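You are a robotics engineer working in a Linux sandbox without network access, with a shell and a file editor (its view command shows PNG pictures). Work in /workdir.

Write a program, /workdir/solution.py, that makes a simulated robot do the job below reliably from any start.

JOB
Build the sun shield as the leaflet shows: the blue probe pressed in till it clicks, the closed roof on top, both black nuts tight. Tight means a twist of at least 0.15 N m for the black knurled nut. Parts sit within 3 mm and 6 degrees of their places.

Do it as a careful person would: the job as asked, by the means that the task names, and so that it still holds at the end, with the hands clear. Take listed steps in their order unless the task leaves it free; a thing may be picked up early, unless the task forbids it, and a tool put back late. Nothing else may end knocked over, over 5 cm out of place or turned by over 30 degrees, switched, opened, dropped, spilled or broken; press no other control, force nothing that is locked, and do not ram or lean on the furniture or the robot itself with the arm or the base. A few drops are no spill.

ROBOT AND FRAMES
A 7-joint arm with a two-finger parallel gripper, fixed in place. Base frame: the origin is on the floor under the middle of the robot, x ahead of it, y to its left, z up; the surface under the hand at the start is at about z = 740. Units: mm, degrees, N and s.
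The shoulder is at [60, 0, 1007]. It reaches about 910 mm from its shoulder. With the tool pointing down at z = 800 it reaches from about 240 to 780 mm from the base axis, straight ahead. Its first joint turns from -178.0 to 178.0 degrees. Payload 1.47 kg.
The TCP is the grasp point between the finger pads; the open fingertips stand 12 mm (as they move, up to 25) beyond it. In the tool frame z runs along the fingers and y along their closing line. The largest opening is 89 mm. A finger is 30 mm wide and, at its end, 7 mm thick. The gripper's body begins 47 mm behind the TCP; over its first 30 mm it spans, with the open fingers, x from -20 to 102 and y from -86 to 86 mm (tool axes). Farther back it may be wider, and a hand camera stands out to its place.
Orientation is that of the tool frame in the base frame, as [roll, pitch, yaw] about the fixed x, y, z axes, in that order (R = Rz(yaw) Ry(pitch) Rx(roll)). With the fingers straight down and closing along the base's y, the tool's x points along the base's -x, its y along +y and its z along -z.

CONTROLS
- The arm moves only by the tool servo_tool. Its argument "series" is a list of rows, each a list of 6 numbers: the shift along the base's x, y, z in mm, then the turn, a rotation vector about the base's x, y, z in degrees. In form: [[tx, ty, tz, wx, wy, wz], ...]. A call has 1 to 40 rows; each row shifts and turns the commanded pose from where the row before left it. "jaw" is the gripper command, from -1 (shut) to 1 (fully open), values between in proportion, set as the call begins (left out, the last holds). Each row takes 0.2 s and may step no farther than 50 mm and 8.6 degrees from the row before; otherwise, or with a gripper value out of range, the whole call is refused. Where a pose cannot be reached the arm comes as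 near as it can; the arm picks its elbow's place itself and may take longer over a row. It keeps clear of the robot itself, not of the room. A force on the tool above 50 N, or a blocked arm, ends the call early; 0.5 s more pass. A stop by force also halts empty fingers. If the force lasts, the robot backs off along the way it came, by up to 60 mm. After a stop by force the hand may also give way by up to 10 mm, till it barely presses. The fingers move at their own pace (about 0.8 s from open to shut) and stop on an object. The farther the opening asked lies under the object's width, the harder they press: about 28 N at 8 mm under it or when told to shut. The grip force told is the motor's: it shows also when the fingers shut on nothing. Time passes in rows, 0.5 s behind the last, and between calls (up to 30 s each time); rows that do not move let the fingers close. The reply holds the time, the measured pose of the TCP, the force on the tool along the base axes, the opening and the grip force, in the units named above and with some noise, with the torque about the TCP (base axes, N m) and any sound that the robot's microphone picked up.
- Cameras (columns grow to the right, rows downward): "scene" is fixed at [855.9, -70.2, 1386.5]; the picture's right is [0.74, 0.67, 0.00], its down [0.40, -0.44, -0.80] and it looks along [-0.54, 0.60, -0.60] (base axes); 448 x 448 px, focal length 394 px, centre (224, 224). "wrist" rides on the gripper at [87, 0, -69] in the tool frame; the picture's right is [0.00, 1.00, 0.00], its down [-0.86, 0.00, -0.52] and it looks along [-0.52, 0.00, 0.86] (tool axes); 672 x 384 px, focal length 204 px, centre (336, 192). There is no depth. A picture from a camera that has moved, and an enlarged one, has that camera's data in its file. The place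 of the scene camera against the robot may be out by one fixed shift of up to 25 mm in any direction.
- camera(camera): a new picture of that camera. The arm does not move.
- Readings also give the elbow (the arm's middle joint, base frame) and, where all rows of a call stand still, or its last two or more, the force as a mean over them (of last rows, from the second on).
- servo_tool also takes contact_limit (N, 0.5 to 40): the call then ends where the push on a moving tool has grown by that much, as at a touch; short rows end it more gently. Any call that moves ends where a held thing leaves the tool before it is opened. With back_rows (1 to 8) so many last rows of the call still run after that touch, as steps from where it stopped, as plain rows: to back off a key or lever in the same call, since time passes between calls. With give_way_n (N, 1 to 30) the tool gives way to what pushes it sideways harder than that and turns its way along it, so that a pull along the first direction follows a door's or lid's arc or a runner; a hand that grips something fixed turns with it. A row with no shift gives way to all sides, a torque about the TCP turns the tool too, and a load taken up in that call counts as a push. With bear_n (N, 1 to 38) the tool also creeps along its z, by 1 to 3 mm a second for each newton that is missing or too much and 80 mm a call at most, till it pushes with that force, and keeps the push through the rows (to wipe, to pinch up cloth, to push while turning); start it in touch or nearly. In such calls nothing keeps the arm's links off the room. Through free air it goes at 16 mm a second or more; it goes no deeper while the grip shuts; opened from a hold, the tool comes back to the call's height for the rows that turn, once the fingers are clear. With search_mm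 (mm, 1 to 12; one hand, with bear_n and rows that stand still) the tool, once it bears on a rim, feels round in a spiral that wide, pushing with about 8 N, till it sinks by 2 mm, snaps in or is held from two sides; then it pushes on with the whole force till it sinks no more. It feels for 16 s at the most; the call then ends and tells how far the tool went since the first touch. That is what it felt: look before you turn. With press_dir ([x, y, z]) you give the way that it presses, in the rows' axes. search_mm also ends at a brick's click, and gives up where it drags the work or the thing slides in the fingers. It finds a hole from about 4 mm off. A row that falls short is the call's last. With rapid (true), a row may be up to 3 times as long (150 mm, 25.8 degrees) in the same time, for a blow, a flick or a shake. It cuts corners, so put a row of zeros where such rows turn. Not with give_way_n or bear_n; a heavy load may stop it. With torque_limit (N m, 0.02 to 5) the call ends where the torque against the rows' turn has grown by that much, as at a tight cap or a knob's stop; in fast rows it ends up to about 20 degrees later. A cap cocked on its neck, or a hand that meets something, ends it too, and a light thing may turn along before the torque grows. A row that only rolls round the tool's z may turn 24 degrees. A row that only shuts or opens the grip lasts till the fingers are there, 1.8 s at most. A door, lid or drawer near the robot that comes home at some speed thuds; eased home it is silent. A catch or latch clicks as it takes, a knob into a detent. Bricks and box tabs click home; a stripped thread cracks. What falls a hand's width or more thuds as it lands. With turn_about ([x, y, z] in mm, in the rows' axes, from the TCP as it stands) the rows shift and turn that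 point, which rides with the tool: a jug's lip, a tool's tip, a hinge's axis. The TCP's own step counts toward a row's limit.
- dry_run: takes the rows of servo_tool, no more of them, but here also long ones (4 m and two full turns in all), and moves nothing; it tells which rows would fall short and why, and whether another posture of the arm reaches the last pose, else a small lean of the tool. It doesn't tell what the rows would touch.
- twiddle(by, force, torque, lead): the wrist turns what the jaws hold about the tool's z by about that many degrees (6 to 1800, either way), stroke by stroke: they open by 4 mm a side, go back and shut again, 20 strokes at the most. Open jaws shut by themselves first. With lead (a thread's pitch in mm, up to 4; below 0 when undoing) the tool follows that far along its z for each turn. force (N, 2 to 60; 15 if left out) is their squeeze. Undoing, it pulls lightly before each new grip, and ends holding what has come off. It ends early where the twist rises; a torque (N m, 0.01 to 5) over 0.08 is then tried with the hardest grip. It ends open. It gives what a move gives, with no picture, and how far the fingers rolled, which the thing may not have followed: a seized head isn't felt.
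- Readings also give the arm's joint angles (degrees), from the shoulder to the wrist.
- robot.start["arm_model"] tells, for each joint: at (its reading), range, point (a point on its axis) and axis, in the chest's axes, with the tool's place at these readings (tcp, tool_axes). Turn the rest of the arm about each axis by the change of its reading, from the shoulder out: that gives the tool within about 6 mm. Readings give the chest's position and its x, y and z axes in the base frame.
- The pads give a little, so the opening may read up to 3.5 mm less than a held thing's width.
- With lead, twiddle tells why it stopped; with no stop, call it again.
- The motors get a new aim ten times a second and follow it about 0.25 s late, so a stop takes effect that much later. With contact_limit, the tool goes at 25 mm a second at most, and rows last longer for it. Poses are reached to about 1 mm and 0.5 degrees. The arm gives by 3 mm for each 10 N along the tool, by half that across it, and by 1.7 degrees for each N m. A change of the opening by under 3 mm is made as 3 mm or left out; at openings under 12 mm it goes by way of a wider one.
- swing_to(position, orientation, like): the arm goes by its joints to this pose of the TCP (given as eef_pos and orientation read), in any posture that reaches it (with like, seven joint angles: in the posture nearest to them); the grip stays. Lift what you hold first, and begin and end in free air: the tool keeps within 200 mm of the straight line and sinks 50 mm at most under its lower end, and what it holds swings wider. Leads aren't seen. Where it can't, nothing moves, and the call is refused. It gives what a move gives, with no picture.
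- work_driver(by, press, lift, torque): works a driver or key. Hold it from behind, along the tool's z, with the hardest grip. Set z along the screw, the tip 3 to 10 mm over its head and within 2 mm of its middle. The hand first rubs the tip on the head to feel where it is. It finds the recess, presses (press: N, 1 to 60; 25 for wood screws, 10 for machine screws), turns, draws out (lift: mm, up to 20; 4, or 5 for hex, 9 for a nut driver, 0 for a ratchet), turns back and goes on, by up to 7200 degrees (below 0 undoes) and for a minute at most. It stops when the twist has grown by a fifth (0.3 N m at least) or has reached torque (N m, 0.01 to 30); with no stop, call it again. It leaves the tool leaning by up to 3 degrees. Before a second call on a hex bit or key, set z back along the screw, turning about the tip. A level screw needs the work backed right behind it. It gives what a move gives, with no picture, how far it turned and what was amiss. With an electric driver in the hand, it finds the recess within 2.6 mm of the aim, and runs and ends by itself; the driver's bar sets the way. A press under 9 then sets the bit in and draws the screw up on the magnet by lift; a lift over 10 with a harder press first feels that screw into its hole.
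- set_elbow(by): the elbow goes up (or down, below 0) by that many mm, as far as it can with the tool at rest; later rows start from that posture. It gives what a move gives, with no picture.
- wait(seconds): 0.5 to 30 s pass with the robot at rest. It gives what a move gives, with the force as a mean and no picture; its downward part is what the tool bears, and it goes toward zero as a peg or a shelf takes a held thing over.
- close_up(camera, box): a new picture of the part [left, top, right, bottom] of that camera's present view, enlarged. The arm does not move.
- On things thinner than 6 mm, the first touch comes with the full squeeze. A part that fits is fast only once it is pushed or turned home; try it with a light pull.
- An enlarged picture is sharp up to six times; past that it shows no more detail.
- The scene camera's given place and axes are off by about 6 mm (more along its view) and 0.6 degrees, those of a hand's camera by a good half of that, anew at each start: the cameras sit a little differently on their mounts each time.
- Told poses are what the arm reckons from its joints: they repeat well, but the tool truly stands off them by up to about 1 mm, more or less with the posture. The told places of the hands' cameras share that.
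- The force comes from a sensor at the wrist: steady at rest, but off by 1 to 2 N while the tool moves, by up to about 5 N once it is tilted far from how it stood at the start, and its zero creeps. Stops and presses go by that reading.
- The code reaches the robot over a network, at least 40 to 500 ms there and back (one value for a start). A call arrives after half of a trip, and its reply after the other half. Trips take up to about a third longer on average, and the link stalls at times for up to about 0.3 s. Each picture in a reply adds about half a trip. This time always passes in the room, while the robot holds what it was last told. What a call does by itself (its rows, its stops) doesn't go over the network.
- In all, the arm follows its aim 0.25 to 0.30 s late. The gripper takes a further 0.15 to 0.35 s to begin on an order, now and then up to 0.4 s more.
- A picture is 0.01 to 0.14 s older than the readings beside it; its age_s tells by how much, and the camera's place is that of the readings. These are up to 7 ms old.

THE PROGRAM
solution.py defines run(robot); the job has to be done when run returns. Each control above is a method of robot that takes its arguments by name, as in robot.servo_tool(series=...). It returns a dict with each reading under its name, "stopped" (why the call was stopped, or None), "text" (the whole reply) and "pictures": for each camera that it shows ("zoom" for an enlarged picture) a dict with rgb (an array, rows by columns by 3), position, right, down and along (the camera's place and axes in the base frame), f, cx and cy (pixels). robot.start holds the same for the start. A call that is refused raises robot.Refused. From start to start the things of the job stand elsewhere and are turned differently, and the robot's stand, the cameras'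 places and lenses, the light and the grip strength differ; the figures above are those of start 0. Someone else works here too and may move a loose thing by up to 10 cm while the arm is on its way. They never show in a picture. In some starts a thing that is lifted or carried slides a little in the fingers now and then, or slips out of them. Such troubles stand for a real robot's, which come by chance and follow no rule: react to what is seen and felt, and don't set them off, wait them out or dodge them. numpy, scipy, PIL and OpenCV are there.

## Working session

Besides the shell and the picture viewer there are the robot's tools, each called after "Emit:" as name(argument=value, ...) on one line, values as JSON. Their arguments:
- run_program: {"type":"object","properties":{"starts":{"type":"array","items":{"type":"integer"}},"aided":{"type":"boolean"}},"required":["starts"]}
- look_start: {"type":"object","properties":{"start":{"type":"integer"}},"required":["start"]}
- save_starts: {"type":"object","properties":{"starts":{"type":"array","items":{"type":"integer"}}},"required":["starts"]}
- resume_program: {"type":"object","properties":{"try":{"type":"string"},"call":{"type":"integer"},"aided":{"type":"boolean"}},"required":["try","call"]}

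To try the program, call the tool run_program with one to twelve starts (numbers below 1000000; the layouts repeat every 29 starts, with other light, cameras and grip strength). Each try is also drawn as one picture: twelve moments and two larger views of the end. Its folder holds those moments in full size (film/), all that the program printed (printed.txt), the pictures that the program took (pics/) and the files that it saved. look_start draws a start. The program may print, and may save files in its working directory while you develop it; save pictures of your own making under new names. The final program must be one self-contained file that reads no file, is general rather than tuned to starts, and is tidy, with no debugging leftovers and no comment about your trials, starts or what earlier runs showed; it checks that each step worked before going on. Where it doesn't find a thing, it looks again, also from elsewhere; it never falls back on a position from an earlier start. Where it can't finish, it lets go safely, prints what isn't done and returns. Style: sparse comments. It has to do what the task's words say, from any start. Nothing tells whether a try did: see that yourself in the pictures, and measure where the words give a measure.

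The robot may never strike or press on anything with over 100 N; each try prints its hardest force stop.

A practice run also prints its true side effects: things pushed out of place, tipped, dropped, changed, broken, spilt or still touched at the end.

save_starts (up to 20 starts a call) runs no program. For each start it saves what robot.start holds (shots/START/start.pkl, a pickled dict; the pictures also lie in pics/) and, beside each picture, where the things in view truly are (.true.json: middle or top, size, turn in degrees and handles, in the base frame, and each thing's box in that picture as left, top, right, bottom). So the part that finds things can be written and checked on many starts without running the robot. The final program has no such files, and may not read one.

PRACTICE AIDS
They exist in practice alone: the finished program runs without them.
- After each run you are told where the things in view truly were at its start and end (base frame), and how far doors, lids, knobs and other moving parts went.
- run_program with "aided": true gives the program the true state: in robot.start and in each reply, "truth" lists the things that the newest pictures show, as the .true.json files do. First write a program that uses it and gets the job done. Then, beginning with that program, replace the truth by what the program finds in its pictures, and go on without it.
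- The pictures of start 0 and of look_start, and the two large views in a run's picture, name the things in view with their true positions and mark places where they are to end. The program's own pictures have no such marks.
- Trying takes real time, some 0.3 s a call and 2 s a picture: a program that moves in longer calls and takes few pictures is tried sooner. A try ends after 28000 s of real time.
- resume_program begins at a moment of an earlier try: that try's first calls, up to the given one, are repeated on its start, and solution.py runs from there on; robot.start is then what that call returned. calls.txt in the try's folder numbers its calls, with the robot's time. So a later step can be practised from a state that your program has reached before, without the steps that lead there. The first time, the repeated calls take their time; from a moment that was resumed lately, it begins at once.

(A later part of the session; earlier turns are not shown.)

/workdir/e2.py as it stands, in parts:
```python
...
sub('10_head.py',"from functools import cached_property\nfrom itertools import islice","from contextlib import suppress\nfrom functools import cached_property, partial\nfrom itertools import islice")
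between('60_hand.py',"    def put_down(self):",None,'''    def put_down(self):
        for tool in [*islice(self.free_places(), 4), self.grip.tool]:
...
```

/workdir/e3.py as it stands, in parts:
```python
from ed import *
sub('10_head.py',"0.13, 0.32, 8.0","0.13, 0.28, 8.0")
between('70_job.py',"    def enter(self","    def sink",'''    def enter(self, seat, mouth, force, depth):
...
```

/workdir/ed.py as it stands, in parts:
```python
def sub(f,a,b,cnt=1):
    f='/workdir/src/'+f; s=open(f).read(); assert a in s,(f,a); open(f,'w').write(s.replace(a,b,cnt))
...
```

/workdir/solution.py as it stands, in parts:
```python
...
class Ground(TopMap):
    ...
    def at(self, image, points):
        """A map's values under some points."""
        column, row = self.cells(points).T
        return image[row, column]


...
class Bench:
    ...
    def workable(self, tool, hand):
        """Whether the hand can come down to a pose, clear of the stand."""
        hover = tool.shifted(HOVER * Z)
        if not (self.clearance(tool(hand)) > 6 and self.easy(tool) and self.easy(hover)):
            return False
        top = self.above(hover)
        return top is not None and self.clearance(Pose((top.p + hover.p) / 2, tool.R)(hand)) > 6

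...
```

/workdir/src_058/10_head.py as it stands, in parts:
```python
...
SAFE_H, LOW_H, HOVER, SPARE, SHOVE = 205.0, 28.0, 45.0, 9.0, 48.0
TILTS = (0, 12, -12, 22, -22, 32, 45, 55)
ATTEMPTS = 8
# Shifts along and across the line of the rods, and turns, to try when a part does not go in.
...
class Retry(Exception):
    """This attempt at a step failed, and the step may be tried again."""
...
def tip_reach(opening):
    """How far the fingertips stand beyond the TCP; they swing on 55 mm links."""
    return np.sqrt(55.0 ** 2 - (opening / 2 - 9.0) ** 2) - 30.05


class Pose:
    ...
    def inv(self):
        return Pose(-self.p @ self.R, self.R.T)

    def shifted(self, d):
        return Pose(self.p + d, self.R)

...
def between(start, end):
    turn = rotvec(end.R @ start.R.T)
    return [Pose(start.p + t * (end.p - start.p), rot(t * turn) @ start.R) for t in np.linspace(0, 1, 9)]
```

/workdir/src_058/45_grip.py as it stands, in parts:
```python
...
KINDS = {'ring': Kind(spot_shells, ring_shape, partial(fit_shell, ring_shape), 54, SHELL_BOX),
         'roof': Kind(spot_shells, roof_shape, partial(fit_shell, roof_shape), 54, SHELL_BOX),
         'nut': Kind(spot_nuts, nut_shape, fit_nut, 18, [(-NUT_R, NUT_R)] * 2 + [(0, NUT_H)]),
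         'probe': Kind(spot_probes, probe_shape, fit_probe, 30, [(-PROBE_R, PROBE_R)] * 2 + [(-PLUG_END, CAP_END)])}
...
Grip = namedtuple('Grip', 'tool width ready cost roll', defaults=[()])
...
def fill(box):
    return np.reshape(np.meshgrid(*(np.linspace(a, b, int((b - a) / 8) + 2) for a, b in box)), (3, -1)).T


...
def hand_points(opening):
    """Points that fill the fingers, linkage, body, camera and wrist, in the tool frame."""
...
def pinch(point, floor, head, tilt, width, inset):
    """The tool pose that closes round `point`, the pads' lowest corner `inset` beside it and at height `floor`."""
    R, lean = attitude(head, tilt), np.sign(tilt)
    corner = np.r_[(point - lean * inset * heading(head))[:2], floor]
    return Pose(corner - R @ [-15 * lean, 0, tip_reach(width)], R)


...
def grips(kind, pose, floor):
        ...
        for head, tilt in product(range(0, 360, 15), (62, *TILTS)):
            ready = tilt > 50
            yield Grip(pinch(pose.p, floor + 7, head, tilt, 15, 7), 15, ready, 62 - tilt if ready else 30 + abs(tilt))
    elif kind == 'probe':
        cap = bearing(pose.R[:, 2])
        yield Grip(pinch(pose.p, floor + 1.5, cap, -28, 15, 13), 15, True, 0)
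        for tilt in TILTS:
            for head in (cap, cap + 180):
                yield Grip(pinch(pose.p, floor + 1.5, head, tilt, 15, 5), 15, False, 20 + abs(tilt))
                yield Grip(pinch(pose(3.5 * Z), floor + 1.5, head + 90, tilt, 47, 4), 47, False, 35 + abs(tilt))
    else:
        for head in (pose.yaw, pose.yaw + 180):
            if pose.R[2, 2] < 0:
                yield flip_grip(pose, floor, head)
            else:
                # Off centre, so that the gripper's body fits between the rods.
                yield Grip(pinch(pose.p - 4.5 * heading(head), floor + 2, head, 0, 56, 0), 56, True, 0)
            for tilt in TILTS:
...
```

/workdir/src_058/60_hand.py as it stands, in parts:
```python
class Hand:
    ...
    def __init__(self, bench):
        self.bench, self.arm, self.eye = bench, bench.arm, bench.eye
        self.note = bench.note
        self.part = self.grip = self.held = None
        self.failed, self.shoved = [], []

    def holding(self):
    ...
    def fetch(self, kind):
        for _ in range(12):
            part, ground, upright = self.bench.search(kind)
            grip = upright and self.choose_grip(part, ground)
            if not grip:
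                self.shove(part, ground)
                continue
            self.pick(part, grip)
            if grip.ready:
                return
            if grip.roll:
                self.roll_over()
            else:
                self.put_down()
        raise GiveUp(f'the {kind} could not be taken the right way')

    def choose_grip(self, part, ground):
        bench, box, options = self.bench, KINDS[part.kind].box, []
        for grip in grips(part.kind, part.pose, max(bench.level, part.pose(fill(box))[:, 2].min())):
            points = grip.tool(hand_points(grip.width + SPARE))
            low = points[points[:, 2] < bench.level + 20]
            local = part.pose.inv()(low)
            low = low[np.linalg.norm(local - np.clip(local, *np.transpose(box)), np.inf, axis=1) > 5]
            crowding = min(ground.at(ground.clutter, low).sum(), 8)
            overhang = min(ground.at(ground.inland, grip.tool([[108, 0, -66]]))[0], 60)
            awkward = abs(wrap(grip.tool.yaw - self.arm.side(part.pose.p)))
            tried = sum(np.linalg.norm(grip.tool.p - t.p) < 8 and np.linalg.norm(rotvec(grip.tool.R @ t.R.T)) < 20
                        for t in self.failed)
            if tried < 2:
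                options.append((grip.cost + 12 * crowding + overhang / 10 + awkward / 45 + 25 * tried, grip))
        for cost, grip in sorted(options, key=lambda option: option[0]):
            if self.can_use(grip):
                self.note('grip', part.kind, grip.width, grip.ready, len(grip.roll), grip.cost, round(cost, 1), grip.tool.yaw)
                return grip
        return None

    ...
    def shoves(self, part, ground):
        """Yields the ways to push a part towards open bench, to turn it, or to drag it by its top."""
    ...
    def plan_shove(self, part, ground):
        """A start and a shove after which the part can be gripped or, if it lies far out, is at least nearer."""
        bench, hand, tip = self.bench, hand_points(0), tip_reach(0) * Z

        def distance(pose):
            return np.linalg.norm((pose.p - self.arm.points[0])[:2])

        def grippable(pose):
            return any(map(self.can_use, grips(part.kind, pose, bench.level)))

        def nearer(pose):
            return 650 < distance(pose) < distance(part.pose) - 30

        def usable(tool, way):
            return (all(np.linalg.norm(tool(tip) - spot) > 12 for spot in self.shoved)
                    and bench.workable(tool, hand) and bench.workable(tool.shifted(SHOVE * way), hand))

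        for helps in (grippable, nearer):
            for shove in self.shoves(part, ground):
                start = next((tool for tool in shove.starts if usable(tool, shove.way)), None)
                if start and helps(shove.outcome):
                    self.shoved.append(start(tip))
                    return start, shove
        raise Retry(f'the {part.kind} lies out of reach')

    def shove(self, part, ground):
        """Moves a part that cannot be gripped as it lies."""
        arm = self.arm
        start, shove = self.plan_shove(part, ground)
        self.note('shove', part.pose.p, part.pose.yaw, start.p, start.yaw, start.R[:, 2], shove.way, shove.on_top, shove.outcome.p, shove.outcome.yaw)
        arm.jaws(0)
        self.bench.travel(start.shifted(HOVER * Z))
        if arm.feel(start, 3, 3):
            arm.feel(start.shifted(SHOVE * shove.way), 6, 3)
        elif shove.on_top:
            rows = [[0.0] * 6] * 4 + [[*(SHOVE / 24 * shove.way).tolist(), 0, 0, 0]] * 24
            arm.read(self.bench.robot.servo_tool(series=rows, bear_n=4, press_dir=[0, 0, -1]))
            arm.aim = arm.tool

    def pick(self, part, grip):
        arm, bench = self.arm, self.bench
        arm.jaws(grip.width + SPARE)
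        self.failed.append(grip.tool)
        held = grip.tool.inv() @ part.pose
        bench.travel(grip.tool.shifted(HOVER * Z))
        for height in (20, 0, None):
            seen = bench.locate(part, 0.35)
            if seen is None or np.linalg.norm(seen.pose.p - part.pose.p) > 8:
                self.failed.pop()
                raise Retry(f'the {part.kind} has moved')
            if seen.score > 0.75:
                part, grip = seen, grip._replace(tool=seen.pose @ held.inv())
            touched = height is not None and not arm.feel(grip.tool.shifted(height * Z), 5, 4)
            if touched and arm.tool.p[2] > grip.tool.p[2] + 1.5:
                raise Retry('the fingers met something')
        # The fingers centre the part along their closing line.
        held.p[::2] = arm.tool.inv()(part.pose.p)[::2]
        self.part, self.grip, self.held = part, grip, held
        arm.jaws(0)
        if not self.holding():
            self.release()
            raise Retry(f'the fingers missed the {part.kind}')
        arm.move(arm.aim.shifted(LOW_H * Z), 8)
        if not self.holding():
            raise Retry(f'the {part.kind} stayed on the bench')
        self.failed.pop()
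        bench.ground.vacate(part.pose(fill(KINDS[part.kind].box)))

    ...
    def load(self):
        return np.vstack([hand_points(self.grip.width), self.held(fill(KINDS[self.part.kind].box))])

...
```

View /workdir/runs/059_start72/film.png

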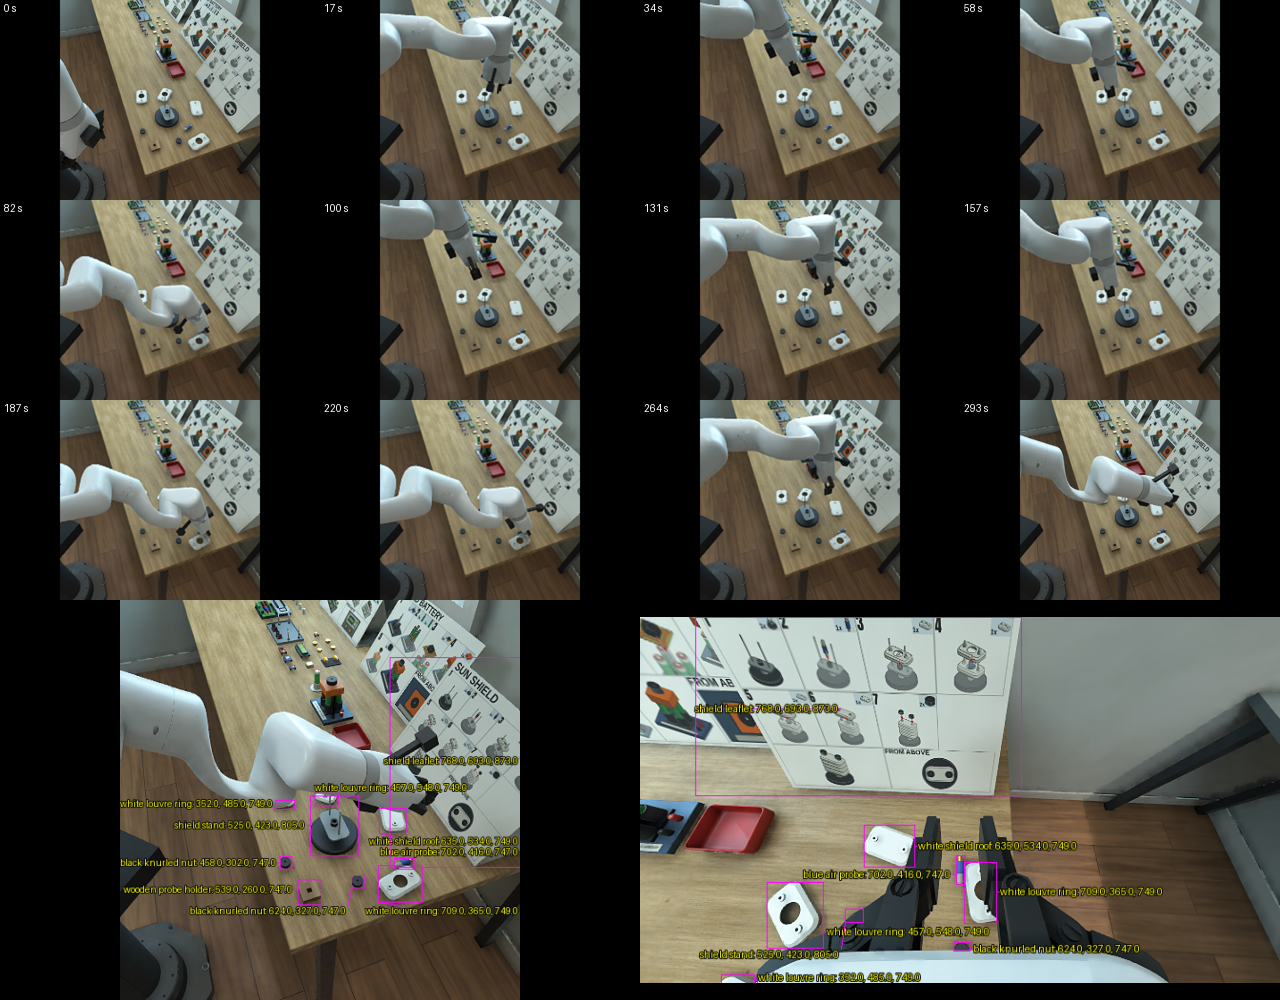

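```bash
cd /workdir && ls runs/059_start72/pics/*.png | xargs -n1 basename | tr '\n' ' '; cat mont.py | head -30; cat mk.sh; cat devlib.py; cat src/20_view.py | sed -n 100,197p
```

```text
000_scene.png 000_wrist.png 002_wrist.png 005_zoom.png 008_zoom.png 011_zoom.png 013_zoom.png 014_zoom.png 017_zoom.png 018_zoom.png 021_zoom.png 022_zoom.png 024_zoom.png 025_zoom.png 028_zoom.png 030_zoom.png 032_zoom.png 035_wrist.png 037_zoom.png 038_wrist.png 044_zoom.png 046_zoom.png 050_zoom.png 053_zoom.png 056_zoom.png 058_wrist.png 060_zoom.png 061_wrist.png 067_zoom.png 069_zoom.png 074_zoom.png 078_zoom.png 080_zoom.png 083_wrist.png 085_zoom.png 086_wrist.png 092_zoom.png 094_zoom.png 099_zoom.png 103_zoom.png 105_zoom.png 107_wrist.png 109_zoom.png 111_wrist.png 116_zoom.png 118_zoom.png 123_zoom.png 126_zoom.png 128_zoom.png 130_wrist.png 133_zoom.png 134_wrist.png 135_zoom.png 140_zoom.png 142_zoom.png 147_zoom.png 151_zoom.png 153_zoom.png 155_wrist.png 157_zoom.png 158_wrist.png 163_zoom.png 165_zoom.png 170_zoom.png 173_zoom.png 175_zoom.png 178_wrist.png 180_zoom.png 181_wrist.png 186_zoom.png 188_zoom.png 192_zoom.png 196_zoom.png 198_zoom.png 200_wrist.png 202_zoom.png 203_wrist.png 209_zoom.png 211_zoom.png import sys
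from PIL import Image, ImageDraw
def mont(files,out,cols=2,rot=0,scale=1):
    ims=[Image.open(f).convert('RGB').rotate(rot) for f in files]
    ims=[i.resize((int(i.width*scale),int(i.height*scale)),Image.LANCZOS) for i in ims]
    w=max(i.width for i in ims);h=max(i.height for i in ims)
    W=Image.new('RGB',(w*cols,h*((len(ims)+cols-1)//cols)))
    for k,(i,f) in enumerate(zip(ims,files)):
        ImageDraw.Draw(i).text((3,3),f.split('/')[-1],fill=(255,0,255))
        W.paste(i,((k%cols)*w,(k//cols)*h))
    W.save(out)
if __name__=='__main__':
    mont(sys.argv[5:],sys.argv[1],int(sys.argv[2]),int(sys.argv[3]),float(sys.argv[4]))
cat src/[1-8]*.py dev.py ${1:-exp.py} > solution.py; python3 -c "compile(open('solution.py').read(),'s','exec')"
import pickle,json,glob,sys
exec(''.join(open(f).read() for f in sorted(glob.glob('/workdir/src/[1-8]*.py'))))
from show import grid
np.set_printoptions(precision=2,suppress=True,linewidth=200)
def load(run): return pickle.load(open(f'/workdir/runs/{run}/log.pkl','rb'))
def mkview(l):
    tool=Eye.told(l['pic'])@Pose(*l['told']).inv()
    v=View(l['pic'],tool@Pose(*l['mount'])); v.tool=tool; return v
def overlay(v,pose,shape,im=None,col=(255,0,0),up=1):
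    if im is None: im=cv2.resize(v.rgb.astype('u1'),None,fx=up,fy=up,interpolation=cv2.INTER_CUBIC)
    for e in shape(pose.inv()(v.cam.p)):
        if len(e.points):
            for q in (v.pixels(pose(e.points))+.5)*up-.5: cv2.circle(im,(int(q[0]*16),int(q[1]*16)),16,col,-1,cv2.LINE_AA,4)
    return im

    def border(x, y):
        return abs(box_distance(x, y, 46, 28, 14) - 6) < 3

    yaws = np.arange(-90, 90, 5)
    scores = np.array([top.mean(WHITE, body, 56, a) - top.mean(WHITE, border, 64, a) for a in yaws])
    closed = top.band(WHITE, 0, 9)
    for cell, p, s in top.peaks(scores.max(0), 0.72, 50):
        yaw = yaws[scores[(slice(None), *cell)].argmax()]
        yield Part('roof' if closed[cell] > 0.6 else 'ring', flat(p - 10 * Z, yaw), s)


def spot_nuts(view, centre, radius):
    top = TopMap(view, centre + 9 * Z, radius, 1.0)
    on_side = np.max([top.mean(DARK, lambda x, y: (abs(x) < 10) & (abs(y) < 4.5), 12, yaw)
                      for yaw in range(0, 180, 30)], 0)
    score = np.maximum(top.band(DARK, 3, 11) - top.band(DARK, 16, 21), on_side + top.band(WOOD, 15, 22) - 1.1)
    score -= 2 * top.band(BLUE, 0, 21)
    score[top.band(WOOD, 16, 24) < 0.35] = 0
    for _, p, s in top.peaks(score, 0.64, 20):
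        yield Part('nut', flat(p - 9 * Z, 0), s)


def spot_probes(view, centre, radius):
    """The probe's frame lies in the middle of its blue body, with z towards the grey cap."""
    top = TopMap(view, centre + PROBE_R * Z, radius, 1.0)
    cap_only = top.band(WOOD, 12, 19) - top.band(WOOD, 0, 5) - top.band(DARK, 0, 4)
    score = np.maximum(top.band(BLUE, 0, 8) - 2 * top.band(BLUE, 17, 26), cap_only - 0.35)
    score[top.band(WOOD, 14, 30) < 0.3] = 0
    for _, p, s in top.peaks(score, 0.45, 30):
        near = TopMap(view, p, 36, 1.0)
        middle = (len(near.points) // 2,) * 2
        fits = {yaw: 1.5 * near.mean(BLUE, lambda x, y: (abs(x) < 10) & (abs(y) < 7), 14, yaw)[middle]
                - near.mean(WOOD, lambda x, y: (abs(x - 18) < 6) & (abs(y) < 5), 26, yaw)[middle]
                + near.mean(WOOD, lambda x, y: (abs(x + 17) < 5) & (abs(y) < 7), 26, yaw)[middle] / 2
                for yaw in range(-180, 180, 6)}
        yield Part('probe', Pose(p, rot(max(fits, key=fits.get) * Z) @ rot(90 * Y)), s)


class Ground(TopMap):
    """What is bare bench round a place, and what stands on it."""

    def __init__(self, view, centre, radius):
        super().__init__(view, centre + 13 * Z, radius, 2.0)
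        wood, redness = self.maps[..., WOOD] > 0.5, self.band(REDNESS, 0, 2)
        tone = np.percentile(redness[wood], 15) if wood.any() else 0
        sure = (wood & (redness < tone + 0.07) & (self.band(SHADE, 0, 4) > -0.3)).astype(np.uint8)
        sure = cv2.morphologyEx(sure, cv2.MORPH_OPEN, np.ones((7, 7)))
        top = np.zeros_like(sure)
        patches = [c for c in cv2.findContours(sure, cv2.RETR_EXTERNAL, cv2.CHAIN_APPROX_SIMPLE)[0]
                   if cv2.contourArea(c) > 0.02 * sure.size]
        if patches:
            cv2.fillConvexPoly(top, cv2.convexHull(np.vstack(patches)), 1)
        self.eye, self.top = view.cam.p, top
        self.bare = top & (wood & (redness < tone + 0.13) & ~self.wooden_blocks())
        self.survey()

    def survey(self):
        """Maps the distance to the bench's edge (shore), clutter (gap), either (room) and bare bench (inland)."""
        def depth(mask, border):
            framed = np.pad(mask, 1, constant_values=border)
            return self.cell * cv2.distanceTransform(framed, cv2.DIST_L2, 5)[1:-1, 1:-1]

        self.clutter = cv2.erode(self.top, np.ones((5, 5))) & (1 - self.bare)
        self.shore, self.gap = depth(self.top, 0), depth(1 - self.clutter, 1)
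        self.room, self.inland = depth(self.bare, 0), depth(1 - self.bare, 1)

    def vacate(self, points):
        """Frees the place that a part, given by points in it, has left."""
        rays = points - self.eye
        seen = self.eye + rays * (self.centre[2] - self.eye[2]) / rays[:, 2:]
        patch = cv2.fillConvexPoly(np.zeros_like(self.top), cv2.convexHull(self.cells(seen)), 1)
        self.bare |= self.top & cv2.dilate(patch, np.ones((7, 7)))
        self.survey()

    def wooden_blocks(self):
        """The probe holder has the bench's colour, and gives itself away by its dark hole."""
        def frame(offset, yaw):
            return self.mean(SHADE, lambda x, y: abs(box_distance(x, y, 20, 20, 0) - offset) < 2, 36, yaw)

        blocks = np.zeros(self.seen.shape, bool)
        score = (self.band(SHADE, 8, 15) - self.band(SHADE, 0, 3)) * (self.band(WOOD, 0, 17) > 0.9)
        for cell, p, _ in self.peaks(score, 0.3, 30):
            contrast = {yaw: (frame(-2.5, yaw) - frame(2.5, yaw))[cell] for yaw in range(0, 90, 6)}
            local = flat(p, max(contrast, key=contrast.get)).inv()(self.points)
            blocks |= box_distance(local[..., 0], local[..., 1], 21, 21, 0) < 0
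        return blocks

    def cells(self, points):
        cells = np.rint((points[:, :2] - self.points[0, 0, :2]) / self.cell)
        return np.clip(cells, 0, len(self.points) - 1).astype(np.int32)

    def at(self, image, points):
        """A map's values under some points."""
        column, row = self.cells(points).T
        return image[row, column]
```

```bash
cd /workdir && cat src/40_arm.py; cat dev.py
```

```text
class Arm:
    """Checked moves, with a model of the joints to choose postures."""

    def __init__(self, robot):
        self.robot = robot
        model = robot.start['arm_model']
        chest = np.array(robot.start['chest position'])
        self.zero = np.array(model['at'])
        self.low, self.high = (np.array(model['range']) + [6, -6]).T
        self.low[2:4], self.high[2] = (-40, 36), 40  # keeps the elbow up, and from locking straight
        self.points, self.axes = np.array(model['point']) + chest, unit(np.array(model['axis']))
        self.home = Pose(np.array(model['tcp']) + chest, squared_up(model['tool_axes']))
        self.clicks = 0
        self.read(robot.start)
        self.aim, self.idle = self.tool, self.force

    def read(self, reply):
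        self.reply = reply
        self.tool = Pose(reply['eef_pos'], Rotation.from_euler('xyz', reply['orientation'], degrees=True).as_matrix())
        self.force = np.array(reply.get('mean force', reply['ft_force']))
        self.width = reply['grip_width']
        self.clicks += any(line.startswith('heard') and ('snap' in line or 'click' in line)
                            for line in reply['text'].splitlines())
        if 'left the tool' in reply['text']:
            self.aim = self.tool
            raise Retry('it slipped out of the fingers')
        return reply

    def laden(self):
        return self.width > 5 and self.reply['finger_force'] > 8

    def forward(self, angles):
        chain, joints = Pose(np.zeros(3)), []
        for R, point in zip(rot(self.axes * (angles - self.zero)[:, None]), self.points):
            joints.append(chain(point))
            chain = chain @ Pose(point - R @ point, R)
        return chain @ self.home, np.array(joints)

    def side(self, p):
        return bearing(p - self.points[0])

    def posture(self, goal):
        """Joint angles for a pose with the elbow up, or None if it is out of reach."""
        side = self.side(goal(-200 * Z))
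        lean = np.degrees(np.arcsin(goal.R[:, 2] @ heading(side)))
        roll = wrap(side - bearing(goal.R[:, 1]) - 90)
        seed = [side, 20, 0, 100, 0, np.clip(60 - 2 * lean, -70, 110), np.clip(roll, -155, 155)]

        def error(angles):
            tool = self.forward(angles)[0]
            return np.r_[tool.p - goal.p, 3 * rotvec(tool.R @ goal.R.T), 0.02 * angles[2]]

        best = least_squares(error, seed, bounds=(self.low, self.high), max_nfev=50)
        return best.x if np.linalg.norm(best.fun[:6]) < 0.5 else None

    def swing(self, goal):
        """The quick way to a pose, by the joints; it also puts the arm back into a good posture."""
        orientation, angles = Rotation.from_matrix(goal.R).as_euler('xyz', degrees=True), self.posture(goal)
        if angles is None:
            return False
        try:
            self.read(self.robot.swing_to(position=goal.p.tolist(), orientation=orientation.tolist(),
                                          like=angles.tolist()))
        except self.robot.Refused:
            return False
        return self.arrived(goal)

    def way(self, start, goal):
        """Evenly spaced poses on the straight way to a pose; the wrist rolls the way that its range allows."""
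        before, after = self.reply['joint angles'] if start is self.aim else self.posture(start), self.posture(goal)
        first, last = (Rotation.from_matrix(R).as_euler('ZYX', degrees=True) for R in (start.R, goal.R))
        turn = wrap(last - first)
        roll = before[4] + before[6] - turn[0] + wrap(self.side(goal.p) - self.side(start.p))
        turn[0] += 360 * np.round((roll - (0 if after is None else after[4] + after[6])) / 360)
        count = 6 * int(np.abs(turn).max() / 100 + np.linalg.norm(goal.p - start.p) / 400 + 1)
        return [Pose(start.p + t * (goal.p - start.p),
                     Rotation.from_euler('ZYX', first + t * turn, degrees=True).as_matrix())
                for t in np.arange(1, count + 1) / count]

    def glide(self, goal, limit=None):
        """The gentle way to a pose; with a `limit` it stops at a touch."""
        legs = self.way(self.aim, goal)[5::6]
        return all(self.feel(pose, limit, 12) if limit else self.go(pose, 12) for pose in legs)

    def reach(self, goal):
        """Goes to a pose through free air, gently if a part is held. A steep slant is taken on last."""
        first, second = (self.glide, self.swing) if self.laden() else (self.swing, self.glide)
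        halfway = between(Pose(goal.p, attitude(goal.yaw)), goal)[4]
        if goal.R[2, 2] > -0.6 and self.posture(halfway) is not None:
            return self.reach(halfway) and (self.swing(goal) or self.glide(goal))
        if first(goal) or second(goal):
            return True
        upright = Pose(self.aim.p, attitude(self.side(self.aim.p)))
        return (self.swing(upright) or self.glide(upright)) and (first(goal) or second(goal))

    def arrived(self, goal):
        stopped = self.reply['stopped']
        self.aim = self.tool if stopped else goal
        return (not stopped and np.linalg.norm(self.tool.p - goal.p) < 6
                and np.linalg.norm(rotvec(self.tool.R @ goal.R.T)) < 3)

    def rows(self, goal, step):
        shift, turn = goal.p - self.aim.p, rotvec(goal.R @ self.aim.R.T)
        count = int(np.clip(np.ceil(max(np.linalg.norm(shift) / step, np.linalg.norm(turn) / 7)), 1, 40))
        return [(np.r_[shift, turn] / count).tolist()] * count

    def go(self, goal, step=30):
        self.read(self.robot.servo_tool(series=self.rows(goal, step)))
        return self.arrived(goal)

    def move(self, goal, step=30):
        if not self.go(goal, step):
            raise Retry('a move fell short')

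    def feel(self, goal, limit, step=5):
        """Moves until something is touched; tells whether the goal was reached freely."""
        start, way = self.aim.p, unit(goal.p - self.aim.p + 1e-9)
        self.read(self.robot.servo_tool(series=self.rows(goal, step), contact_limit=limit))
        if self.arrived(goal):
            return True
        if 'as much as was asked' in self.reply['text']:
            self.aim = Pose(start + way * ((self.tool.p - start) @ way), goal.R)
        return False

    def settle(self, goal):
        """Moves in free air and takes out what the joints' sticking leaves over."""
        self.move(goal, 10)
        for _ in range(3):
            miss = goal.p - self.tool.p
            if np.linalg.norm(miss[:2]) < 0.5 and abs(miss[2]) < 1:
                break
            self.aim = goal.shifted(-0.6 * miss)
            self.move(goal)

    def lower(self, height, limit):
        """Goes down to `height` or on to something firm, and yields to what pushes from the side."""
        for _ in range(6):
            before = self.tool.p[2]
            if self.feel(Pose(np.r_[self.aim.p[:2], height], self.aim.R), limit, 3):
                return
            self.hold_still()
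            side = np.r_[(self.force - self.idle)[:2], 0]
            if np.linalg.norm(side) > 1.2:
                self.move(self.aim.shifted(0.2 * side))
            elif before - self.tool.p[2] < 1:
                return

    def press(self, force, depth):
        """Pushes down by `depth`, or to `force` or a click, steering against the arm's sideways bending."""
        start, unloaded, tip = self.tool, self.aim, [0, 0, tip_reach(self.width)]
        drift, clicks = np.zeros(3), self.clicks
        for _ in range(24):
            load = self.force - self.idle
            if self.clicks > clicks or load[2] > force or start.p[2] - self.tool.p[2] > depth:
                break
            off = start(tip) - self.tool(tip)
            back = (off - np.clip(off, -0.5, 0.5) + 0.2 * load) * [1, 1, 0]
            drift = (drift + 0.3 * back) * (load[2] > 1.5)
            turn = 0.7 * rotvec(start.R @ self.tool.R.T)
            row = np.r_[0.7 * back + drift - 2 * Z, turn]
            self.read(self.robot.servo_tool(series=[row.tolist()] + [[0.0] * 6] * 3))
            self.aim = Pose(self.aim.p + row[:3], rot(turn) @ self.aim.R)
            if self.reply['stopped']:
                self.aim = self.tool
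                return
        if self.force[2] - self.idle[2] > 1.5:
            self.go(Pose(np.r_[unloaded.p[:2], self.tool.p[2]], unloaded.R), 8)

    def tare(self):
        self.hold_still()
        self.idle = self.force

    def hold_still(self, rows=3, **options):
        return self.read(self.robot.servo_tool(series=[[0.0] * 6] * rows, **options))

    def jaws(self, opening):
        self.hold_still(1, jaw=float(np.clip(opening / 44.5 - 1, -1, 1)))


class Eye:
    """The hand camera, with its true place on the tool."""

    def __init__(self, robot, arm):
        self.robot, self.arm = robot, arm
        picture = robot.start['pictures']['wrist']
        self.told_mount = arm.tool.inv() @ self.told(picture)
        self.mount = self.told_mount
        self.f, self.size = picture['f'], np.array(picture['rgb'].shape[1::-1])

    @staticmethod
    def told(picture):
        return Pose(picture['position'], squared_up([picture['right'], picture['down'], picture['along']]))

    def view(self, picture):
        tool = self.told(picture) @ self.told_mount.inv()
        view = View(picture, tool @ self.mount)
        view.tool = tool
        return view

    def wide(self):
        return self.view(self.robot.camera(camera='wrist')['pictures']['wrist'])

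    def close(self, centre, radius):
        """An enlarged picture of the ball round `centre`."""
        d = (self.arm.tool @ self.mount).inv()(centre)
        depth = max(d[2], 30)
        half = self.f * radius * np.hypot(depth, d[1]) / depth ** 2
        box = self.size * np.clip(2 * half / self.size[1], 1 / 6, 1)
        corner = np.clip(self.size / 2 + self.f * d[:2] / depth - box / 2, 0, self.size - box)
        reply = self.robot.close_up(camera='wrist', box=np.r_[corner, corner + box].tolist())
        return self.view(reply['pictures']['zoom'])

    def facing(self, target, R, distance, slant):
        """The tool pose that sees `target` on a ray `slant` degrees off the tool's z."""
        ray = np.array([-np.sin(np.radians(slant)), 0, np.cos(np.radians(slant))])
        return Pose(target - R @ (self.mount.p + distance * ray), R)




# ---- development harness ----
import pickle
np.set_printoptions(precision=2,suppress=True,linewidth=200)
SKIP=('t','eef_pos','orientation','ft_force','wrist_torque','grip_width','finger_force','joint angles','elbow','chest position','chest axes',"joints allow a turn about the tool's z of",'mean force')
class Spy:
    def __init__(s,robot):
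        s._r=robot; s.start=robot.start; s.Refused=robot.Refused; s.log=[]; s.state=robot.start; s.n=0; s.out=open('trace.txt','w'); s.truth=robot.start.get('truth'); s.job=None
    def __getattr__(s,name):
        def call(**kw):
            import sys
            r=getattr(s._r,name)(**kw); s.n+=1
            fr=sys._getframe(1); st=[]
            while fr and len(st)<4: st.append(fr.f_code.co_name); fr=fr.f_back
            if r.get('truth') is not None: s.truth=r['truth']
            if 'eef_pos' in r:
                s.state=r; extra=[l for l in r['text'].split('\n') if l.split(':')[0] not in SKIP]
                o={k:(np.round(v,2).tolist() if not isinstance(v,(str,bool)) else v) for k,v in kw.items() if k not in('series','position','orientation','like')}
                print(s.n,r['t'],name[:5],'<'.join(st[:3]),o or '',r['eef_pos'],r['orientation'],'F',r.get('mean force',r['ft_force']),r['wrist_torque'],'w',r['grip_width'],r['finger_force'],np.round(r['joint angles']).astype(int),extra or '',file=s.out,flush=True)
            for k,p in r['pictures'].items():
                m=s.job.eye.mount if s.job else None
                s.log.append(dict(n=s.n,tag='%d %s'%(s.n,st[2] if st[1] in('close','wide') else st[1]),pic=p,state={k:v for k,v in s.state.items() if k!='pictures'},truth=r.get('truth'),mount=m and (m.p,m.R),told=m and (s.job.eye.told_mount.p,s.job.eye.told_mount.R)))
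                print(s.n,'   pic',len(s.log)-1,'<'.join(st[:3]),file=s.out,flush=True)
            return r
        return call
    def save(s): pickle.dump(s.log,open('log.pkl','wb'))
```

```bash
cd /workdir && P=runs/059_start72/pics && python3 mont.py pics/a.png 2 0 1 $P/037_zoom.png $P/044_zoom.png $P/046_zoom.png $P/061_wrist.png $P/067_zoom.png $P/069_zoom.png $P/092_zoom.png $P/094_zoom.png
```

```text
(no output)
```

View /workdir/pics/a.png

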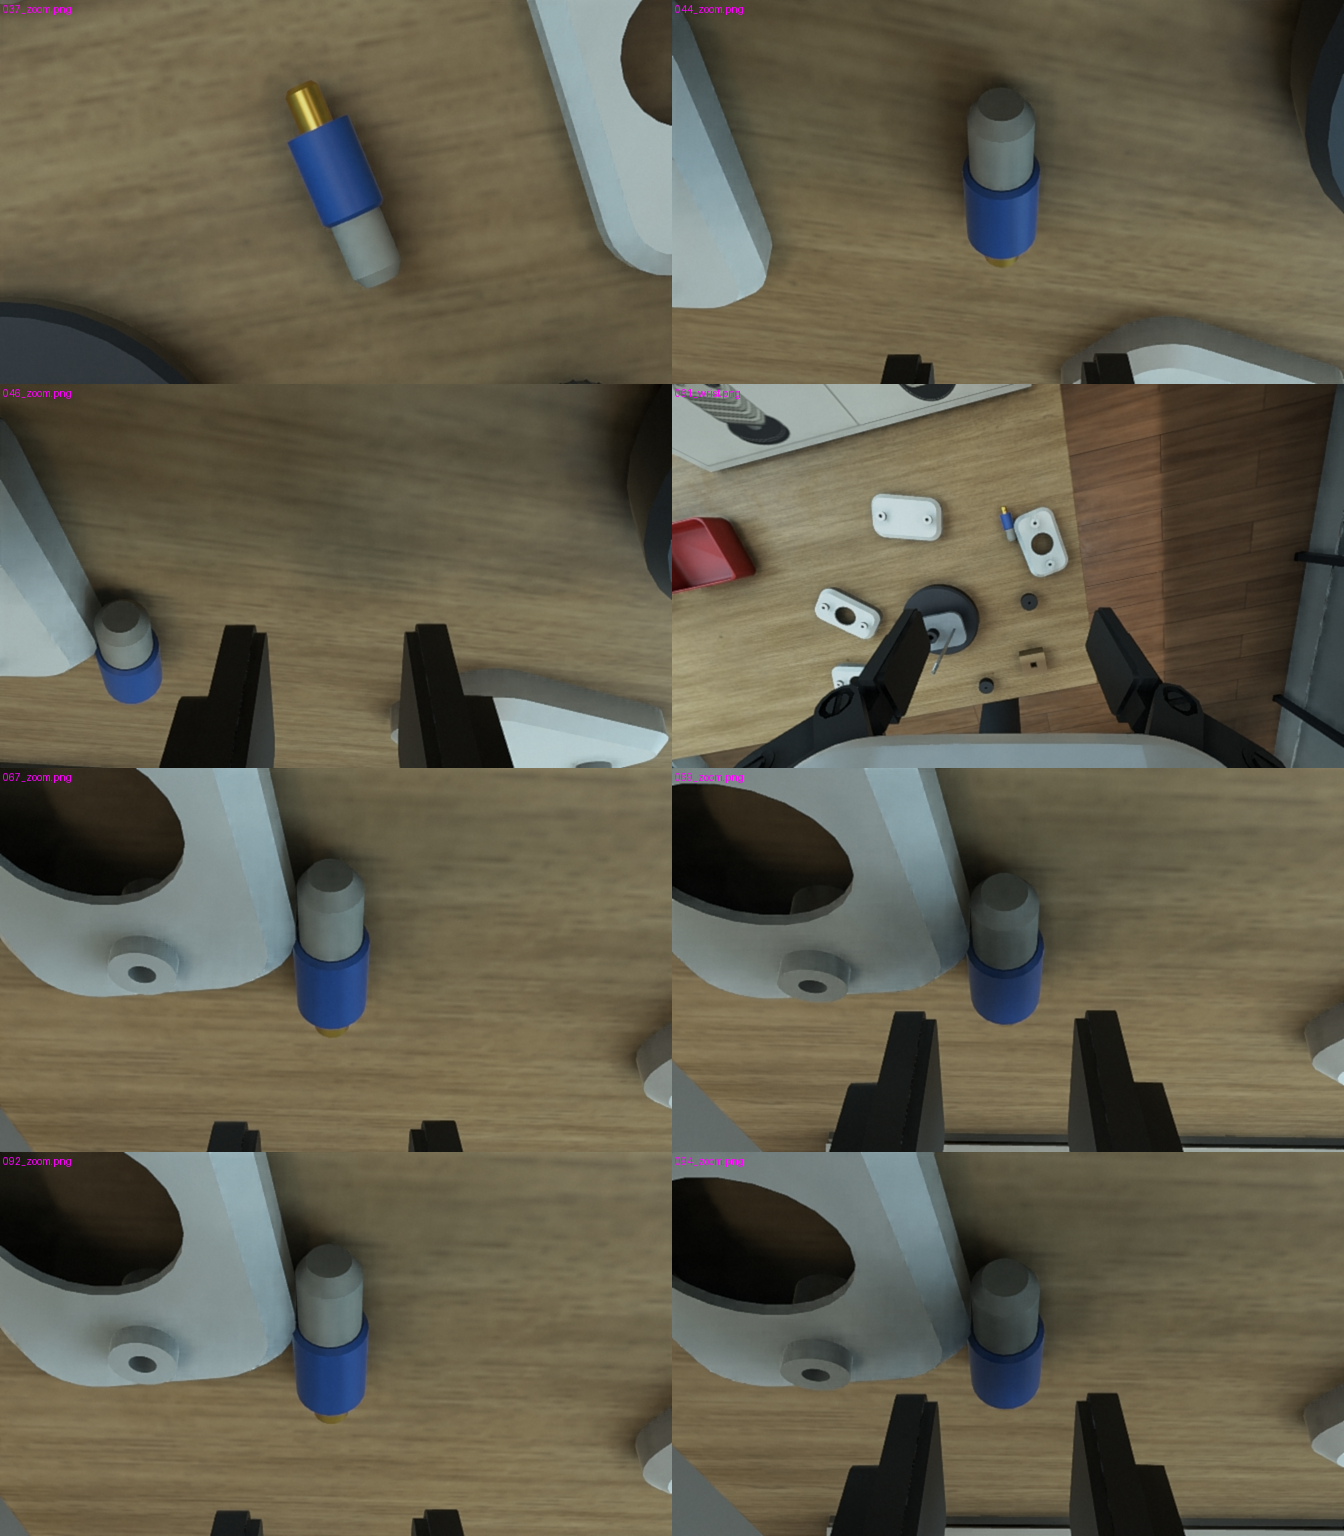

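```bash
cd /workdir && cat exp.py; echo ------; cat exp_drop3.py; echo ------; cat exp_drag.py; echo; cat ed.py; cat final.py; cat runs/059_start72/calls.txt | wc -l
```

```text
final_run=run
def run(robot):
    spy=Spy(robot); init=Assembly.__init__
    def hook(self,r): init(self,r); spy.job=self
    Assembly.__init__=hook
    try: final_run(spy)
    finally:
        Assembly.__init__=init; spy.save()
------
import sys
final_run=run
def run(robot):
    spy=Spy(robot); init=Assembly.__init__
    def hook(self,r): init(self,r); spy.job=self
    Assembly.__init__=hook
    rng=np.random.default_rng(int(abs(robot.start['eef_pos'][0])*10)+SEED)
    go,feel=Arm.go,Arm.feel; st={'n':0,'name':'','k':0,'at':0}
    def maybe(self,goal,do):
        if sys._getframe(2).f_code.co_name=='carry' and st['n']<st['max']:
            st['k']+=1
            if st['k']>st['at']:
                st['n']+=1; st['k']=0; st['at']=rng.choice([0,0,1,1,2])
                t=rng.uniform(0.15,1); a=self.aim
                do(Pose(a.p+t*(goal.p-a.p),rot(t*rotvec(goal.R@a.R.T))@a.R))
                job=spy.job; kind=job.hand.part.kind; where=(self.tool@job.hand.held).p
                key={'ring':'ring','roof':'roof','nut':'nut','probe':'air probe'}[kind]
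                job.hand.held=None; self.jaws(self.width+10)
                self.hold_still(5)
                job.bench.look_down(job.bench.stand.p,420); job.eye.wide()
                c=[x for x in spy.truth if key in x['name']]
                old=st['truth']; c=[x for x in c if all(np.linalg.norm(np.array(x['centre'])-o['centre'])>2 for o in old)]
                print('DROP',st['name'][4:],job.bench.stand.inv()(where).round(),'->',*[(job.bench.stand.inv()(x['centre']).round().astype(int).tolist(),x['tilt']) for x in c],flush=True)
                raise Retry('test')
    def go2(self,goal,step=30): maybe(self,goal,lambda g:go(self,g,step)); return go(self,goal,step)
    def feel2(self,goal,limit,step=5): maybe(self,goal,lambda g:feel(self,g,limit,step)); return feel(self,goal,limit,step)
    Arm.go,Arm.feel=go2,feel2
    cand=Bench.search
    def search(self,kind):
        self.look_down(self.stand.p,420); self.eye.wide(); st['truth']=spy.truth
        return cand(self,kind)
    Bench.search=search
    att=Assembly.attempt
    def attempt(self,name,step):
        st.update(n=0,name=name,k=0,at=rng.choice([0,0,1,1,2]),max=2 if 'nut' in name or 'probe' in name else 1)
        try: att(self,name,step)
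        except GiveUp as e:
            if 'nut' not in name and 'probe' not in name: raise
            print('FAILED',name,e); self.bench.plugged=True
    Assembly.attempt=attempt
    fas=Assembly.fasten
    def fasten(self,x,again):
        nut=self.nut_on(x) if again else None
        if nut is None: self.set_nut(x); nut=self.nut_on(x)
        if nut is None: raise Retry('not on')
        t=min((t for t in spy.truth if 'nut' in t['name']),key=lambda t:np.linalg.norm(np.array(t['centre'])-nut.p))
        print('ON',t['tilt'])
    Assembly.fasten=fasten
    import builtins
    global print
    print=lambda *a,**k: None if 'test' in str(a[0]) and 'Trouble' in str(a[0]) else builtins.print(*a,**k)
    try: final_run(spy)
    finally:
        Assembly.__init__=init; Assembly.attempt=att; Arm.go,Arm.feel=go,feel; Assembly.fasten=fas; Bench.search=cand; spy.save()
SEED=1
------
def run(robot):
    spy=Spy(robot); job=Assembly(spy); spy.job=job
    b,arm=job.bench,job.arm
    try:
        b.find_stand()
        for kind,tilt,bear,along in (('ring',0,5,1),('roof',22,5,1),('roof',0,3,0),('nut',0,4,1),('nut',22,4,1),('probe',0,4,1),('probe',0,4,0),('probe',22,4,1)):
            part,ground=next(b.search(kind))
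            key={'probe':'air probe'}.get(kind,kind)
            def truth(): return min(([*x['centre'],x['yaw'],x['tilt']] for x in spy.truth if key in x['name']),key=lambda c:np.linalg.norm(np.array(c[:2])-part.pose.p[:2]))
            before=truth()
            top={'ring':14,'roof':14,'nut':14,'probe':15}[kind]
            hand=hand_points(0)
            axis=bearing(part.pose.R[:,2]) if kind=='probe' else part.pose.yaw
            heads=sorted([axis+90,axis-90] if kind in('ring','roof') else [axis,axis+180],key=lambda h:abs(wrap(h-arm.side(part.pose.p))))
            tool=next((t for t in (pinch(part.pose.p,b.level+top,h,tilt,0,0) for h in heads) if b.workable(t,hand)),None)
            if tool is None: print(kind,'not workable'); continue
            dirs=[heading(axis+a) for a in ((0,180) if along else (90,270))]
            d=max(dirs,key=lambda d: ground.at(ground.room,(part.pose.p+60*d)[None])[0])
            arm.jaws(0); b.travel(tool.shifted(25*Z)); arm.feel(tool.shifted(-8*Z),3,3)
            z=arm.tool.p[2]-tool.p[2]
            r=arm.read(spy.servo_tool(series=[[0.0]*6]*4+[[*(2*d).tolist(),0,0,0]]*20,bear_n=bear,press_dir=[0,0,-1]))
            f=arm.force; arm.aim=arm.tool
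            b.rise(); b.look_down(part.pose.p,300); b.eye.wide()
            after=truth()
            print(kind,tilt,bear,along,'touch',round(z,1),'F',f,'asked',40*d,'moved',np.array(after)-before,r['stopped'])
    finally: spy.save()

def sub(f,a,b,cnt=1):
    f='/workdir/src/'+f; s=open(f).read(); assert a in s,(f,a); open(f,'w').write(s.replace(a,b,cnt))
def between(f,a,b,new):
    f='/workdir/src/'+f; s=open(f).read(); i=s.index(a); j=s.index(b,i+1) if b else len(s); open(f,'w').write(s[:i]+new+s[j:])
import glob,re
parts=[]
for f in sorted(glob.glob('/workdir/src/[1-8]*.py')):
    s=open(f).read()
    s=s.replace("    def note(self, *a):\n        print(self.arm.reply['t'], *a, file=self.robot.out, flush=True)\n\n","")
    s=''.join(l for l in s.splitlines(True) if not re.match(r"\s*(self\.note\b|self\.(bench\.)?robot\.log\[)",l))
    s=s.replace('for cost, grip in sorted','for _, grip in sorted').replace('for stage, top, end, risk in sorted','for stage, top, end, _ in sorted')
    parts.append(s.strip('\n'))
open('/workdir/solution.py','w').write('\n\n\n'.join(parts)+'\n')
181
```

```bash
cd /workdir && cp solution.py final_059.py && cat > p1.py <<'E'
from ed import *
f='60_hand.py'
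sub(f,"""        self.failed, self.shoved = [], []
""","""        self.failed, self.shoved, self.blocked = [], [], 0
""")
sub(f,"grip = upright and self.choose_grip(part, ground)","grip = upright and self.blocked < 2 and self.choose_grip(part, ground)")
between(f,"    def choose_grip","            overhang =",'''    def crowding(self, part, ground, points):
        """How many points of the hand, up to eight, would come down on something other than the part."""
        low = points[points[:, 2] < self.bench.level + 20]
        local = part.pose.inv()(low)
        apart = np.linalg.norm(local - np.clip(local, *np.transpose(KINDS[part.kind].box)), np.inf, axis=1) > 5
        return min(ground.at(ground.clutter, low[apart]).sum(), 8)

    def choose_grip(self, part, ground):
        bench, box, options = self.bench, KINDS[part.kind].box, []
        for grip in grips(part.kind, part.pose, max(bench.level, part.pose(fill(box))[:, 2].min())):
            crowding = self.crowding(part, ground, grip.tool(hand_points(grip.width + SPARE)))
''')
between(f,"        def usable(tool, way):","        raise Retry(f'the {part.kind} lies out",'''        def usable(tool, way, crowding):
            return (all(np.linalg.norm(tool(tip) - spot) > 12 for spot in self.shoved)
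                    and self.crowding(part, ground, tool(hand)) <= crowding
                    and bench.workable(tool, hand) and bench.workable(tool.shifted(SHOVE * way), hand))

        for helps, crowding in product((grippable, nearer), (0, 8)):
            for shove in self.shoves(part, ground):
                start = next((tool for tool in shove.starts if usable(tool, shove.way, crowding)), None)
                if start and helps(shove.outcome):
                    self.shoved.append(start(tip))
                    return start, shove
''')
sub(f,"""        arm = self.arm
        start, shove = self.plan_shove""","""        arm, self.blocked = self.arm, 0
        start, shove = self.plan_shove""")
sub(f,"""                raise Retry('the fingers met something')
""","""                self.blocked += 1
                raise Retry('the fingers met something')
""")
sub(f,"self.part, self.grip, self.held = part, grip, held","self.part, self.grip, self.held, self.blocked = part, grip, held, 0")
sub('45_grip.py',"""                yield Grip(pinch(pose.p, floor + 1.5, head, tilt, 15, 5), 15, False, 20 + abs(tilt))
""","""                for shift in (0, -14, 14):
                    tool = pinch(pose(shift * Z), floor + 1.5, head, tilt, 15, 5)
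                    yield Grip(tool, 15, False, 20 + abs(tilt) + abs(shift))
""")
sub('10_head.py',"ATTEMPTS = 8","ATTEMPTS = 12")
E
python3 p1.py; cat > t_pads.py <<'E'
from devlib import *
# which part of a lying probe (x along axis, centre 0, z=7.5) lies between the pads
for tilt in TILTS:
  out=[]
  for shift in (0,-14,14):
    tool=pinch(np.array([shift,0,7.5]),1.5,0,tilt,15,5)
    xs=np.arange(-20,27.1,1); loc=tool.inv()(np.c_[xs,0*xs,0*xs+7.5])
    ins=(abs(loc[:,0])<15)&(loc[:,2]<tip_reach(15))&(loc[:,2]>tip_reach(15)-37)
    out.append((xs[ins].min(),xs[ins].max()))
  print(tilt,out)
E
python3 t_pads.py; sed -n 1,60p src/30_fit.py | grep -n "probe" ; grep -n "def probe_shape" -A14 src/30_fit.py; python3 -c "
import pickle;l=pickle.load(open('runs/058_start43/log.pkl','rb'));print(l[0]['truth'])"
```

```text
0 [(np.float64(-14.0), np.float64(14.0)), (np.float64(-20.0), np.float64(0.0)), (np.float64(0.0), np.float64(27.0))]
12 [(np.float64(-6.0), np.float64(23.0)), (np.float64(-20.0), np.float64(9.0)), (np.float64(8.0), np.float64(27.0))]
-12 [(np.float64(-20.0), np.float64(6.0)), (np.float64(-20.0), np.float64(-8.0)), (np.float64(-9.0), np.float64(20.0))]
22 [(np.float64(-7.0), np.float64(9.0)), (np.float64(-20.0), np.float64(-5.0)), (np.float64(7.0), np.float64(23.0))]
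-22 [(np.float64(-9.0), np.float64(7.0)), (np.float64(-20.0), np.float64(-7.0)), (np.float64(5.0), np.float64(21.0))]
32 [(np.float64(-8.0), np.float64(4.0)), (np.float64(-20.0), np.float64(-10.0)), (np.float64(6.0), np.float64(18.0))]
45 [(np.float64(-11.0), np.float64(0.0)), (np.float64(-20.0), np.float64(-13.0)), (np.float64(4.0), np.float64(14.0))]
55 [(np.float64(-13.0), np.float64(-1.0)), (np.float64(-20.0), np.float64(-15.0)), (np.float64(1.0), np.float64(13.0))]
108:def probe_shape(eye):
109-    if unit(eye)[2] > 0.9:
110-        return shoulder_shape(eye)
111-    return [*flanks(PROBE_R - 0.05, -9, 9, eye, 'blue'), rim(circle(PROBE_R, -10), 0, -90, eye, 'blue'),
112-            *flanks(6.05, 14, 22, eye, 'grey', 10), rim(circle(3.8, CAP_END), 90, 30, eye, 'grey'),
113-            rim(circle(6.05, 23.6), 30, 0, eye, 'grey')]
114-
115-
116-def held_probe_shape(eye):
117-    """Between the dark pads, only the cap and the two ends of the blue body show."""
118-    points, tangents, out = circle(6.05, 11)
119-    near = out @ eye > 0.3 * np.hypot(eye[0], eye[1])
120-    return [*flanks(6.05, 14, 22, eye, 'light', 10), rim(circle(3.8, CAP_END), 90, 30, eye, 'light'),
121-            rim(circle(6.05, 23.6), 30, 0, eye, 'light'), rim(circle(PROBE_R, -10), 0, -90, eye, 'blue'),
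122-            Edge(points[near], tangents[near], 0 * out[near] + Z, 'blue')]
[{'name': 'white louvre ring', 'centre': [352.0, 485.0, 749.0], 'size': [92.0, 56.0, 18.0], 'yaw': -60.0, 'tilt': 0, 'foot_top_z': [740.0, 758.0]}, {'name': 'white louvre ring', 'centre': [705.0, 361.0, 749.0], 'size': [92.0, 56.0, 18.0], 'yaw': -124.0, 'tilt': 0, 'foot_top_z': [740.0, 758.0]}, {'name': 'white louvre ring', 'centre': [457.0, 548.0, 749.0], 'size': [92.0, 56.0, 18.0], 'yaw': 92.0, 'tilt': 0, 'foot_top_z': [740.0, 758.0]}, {'name': 'white shield roof', 'centre': [635.0, 534.0, 749.0], 'size': [92.0, 56.0, 18.0], 'yaw': -62.0, 'tilt': 0, 'foot_top_z': [740.0, 758.0]}, {'name': 'blue air probe', 'centre': [638.0, 407.0, 747.0], 'size': [15.0, 15.0, 47.0], 'yaw': -121.0, 'tilt': 90, 'foot_top_z': [740.0, 755.0]}, {'name': 'black knurled nut', 'centre': [458.0, 302.0, 747.0], 'size': [23.0, 23.0, 14.0], 'yaw': -134.0, 'tilt': 0, 'foot_top_z': [740.0, 754.0]}, {'name': 'black knurled nut', 'centre': [624.0, 327.0, 747.0], 'size': [23.0, 23.0, 14.0], 'yaw': -106.0, 'tilt': 0, 'foot_top_z': [740.0, 754.0]}]
```

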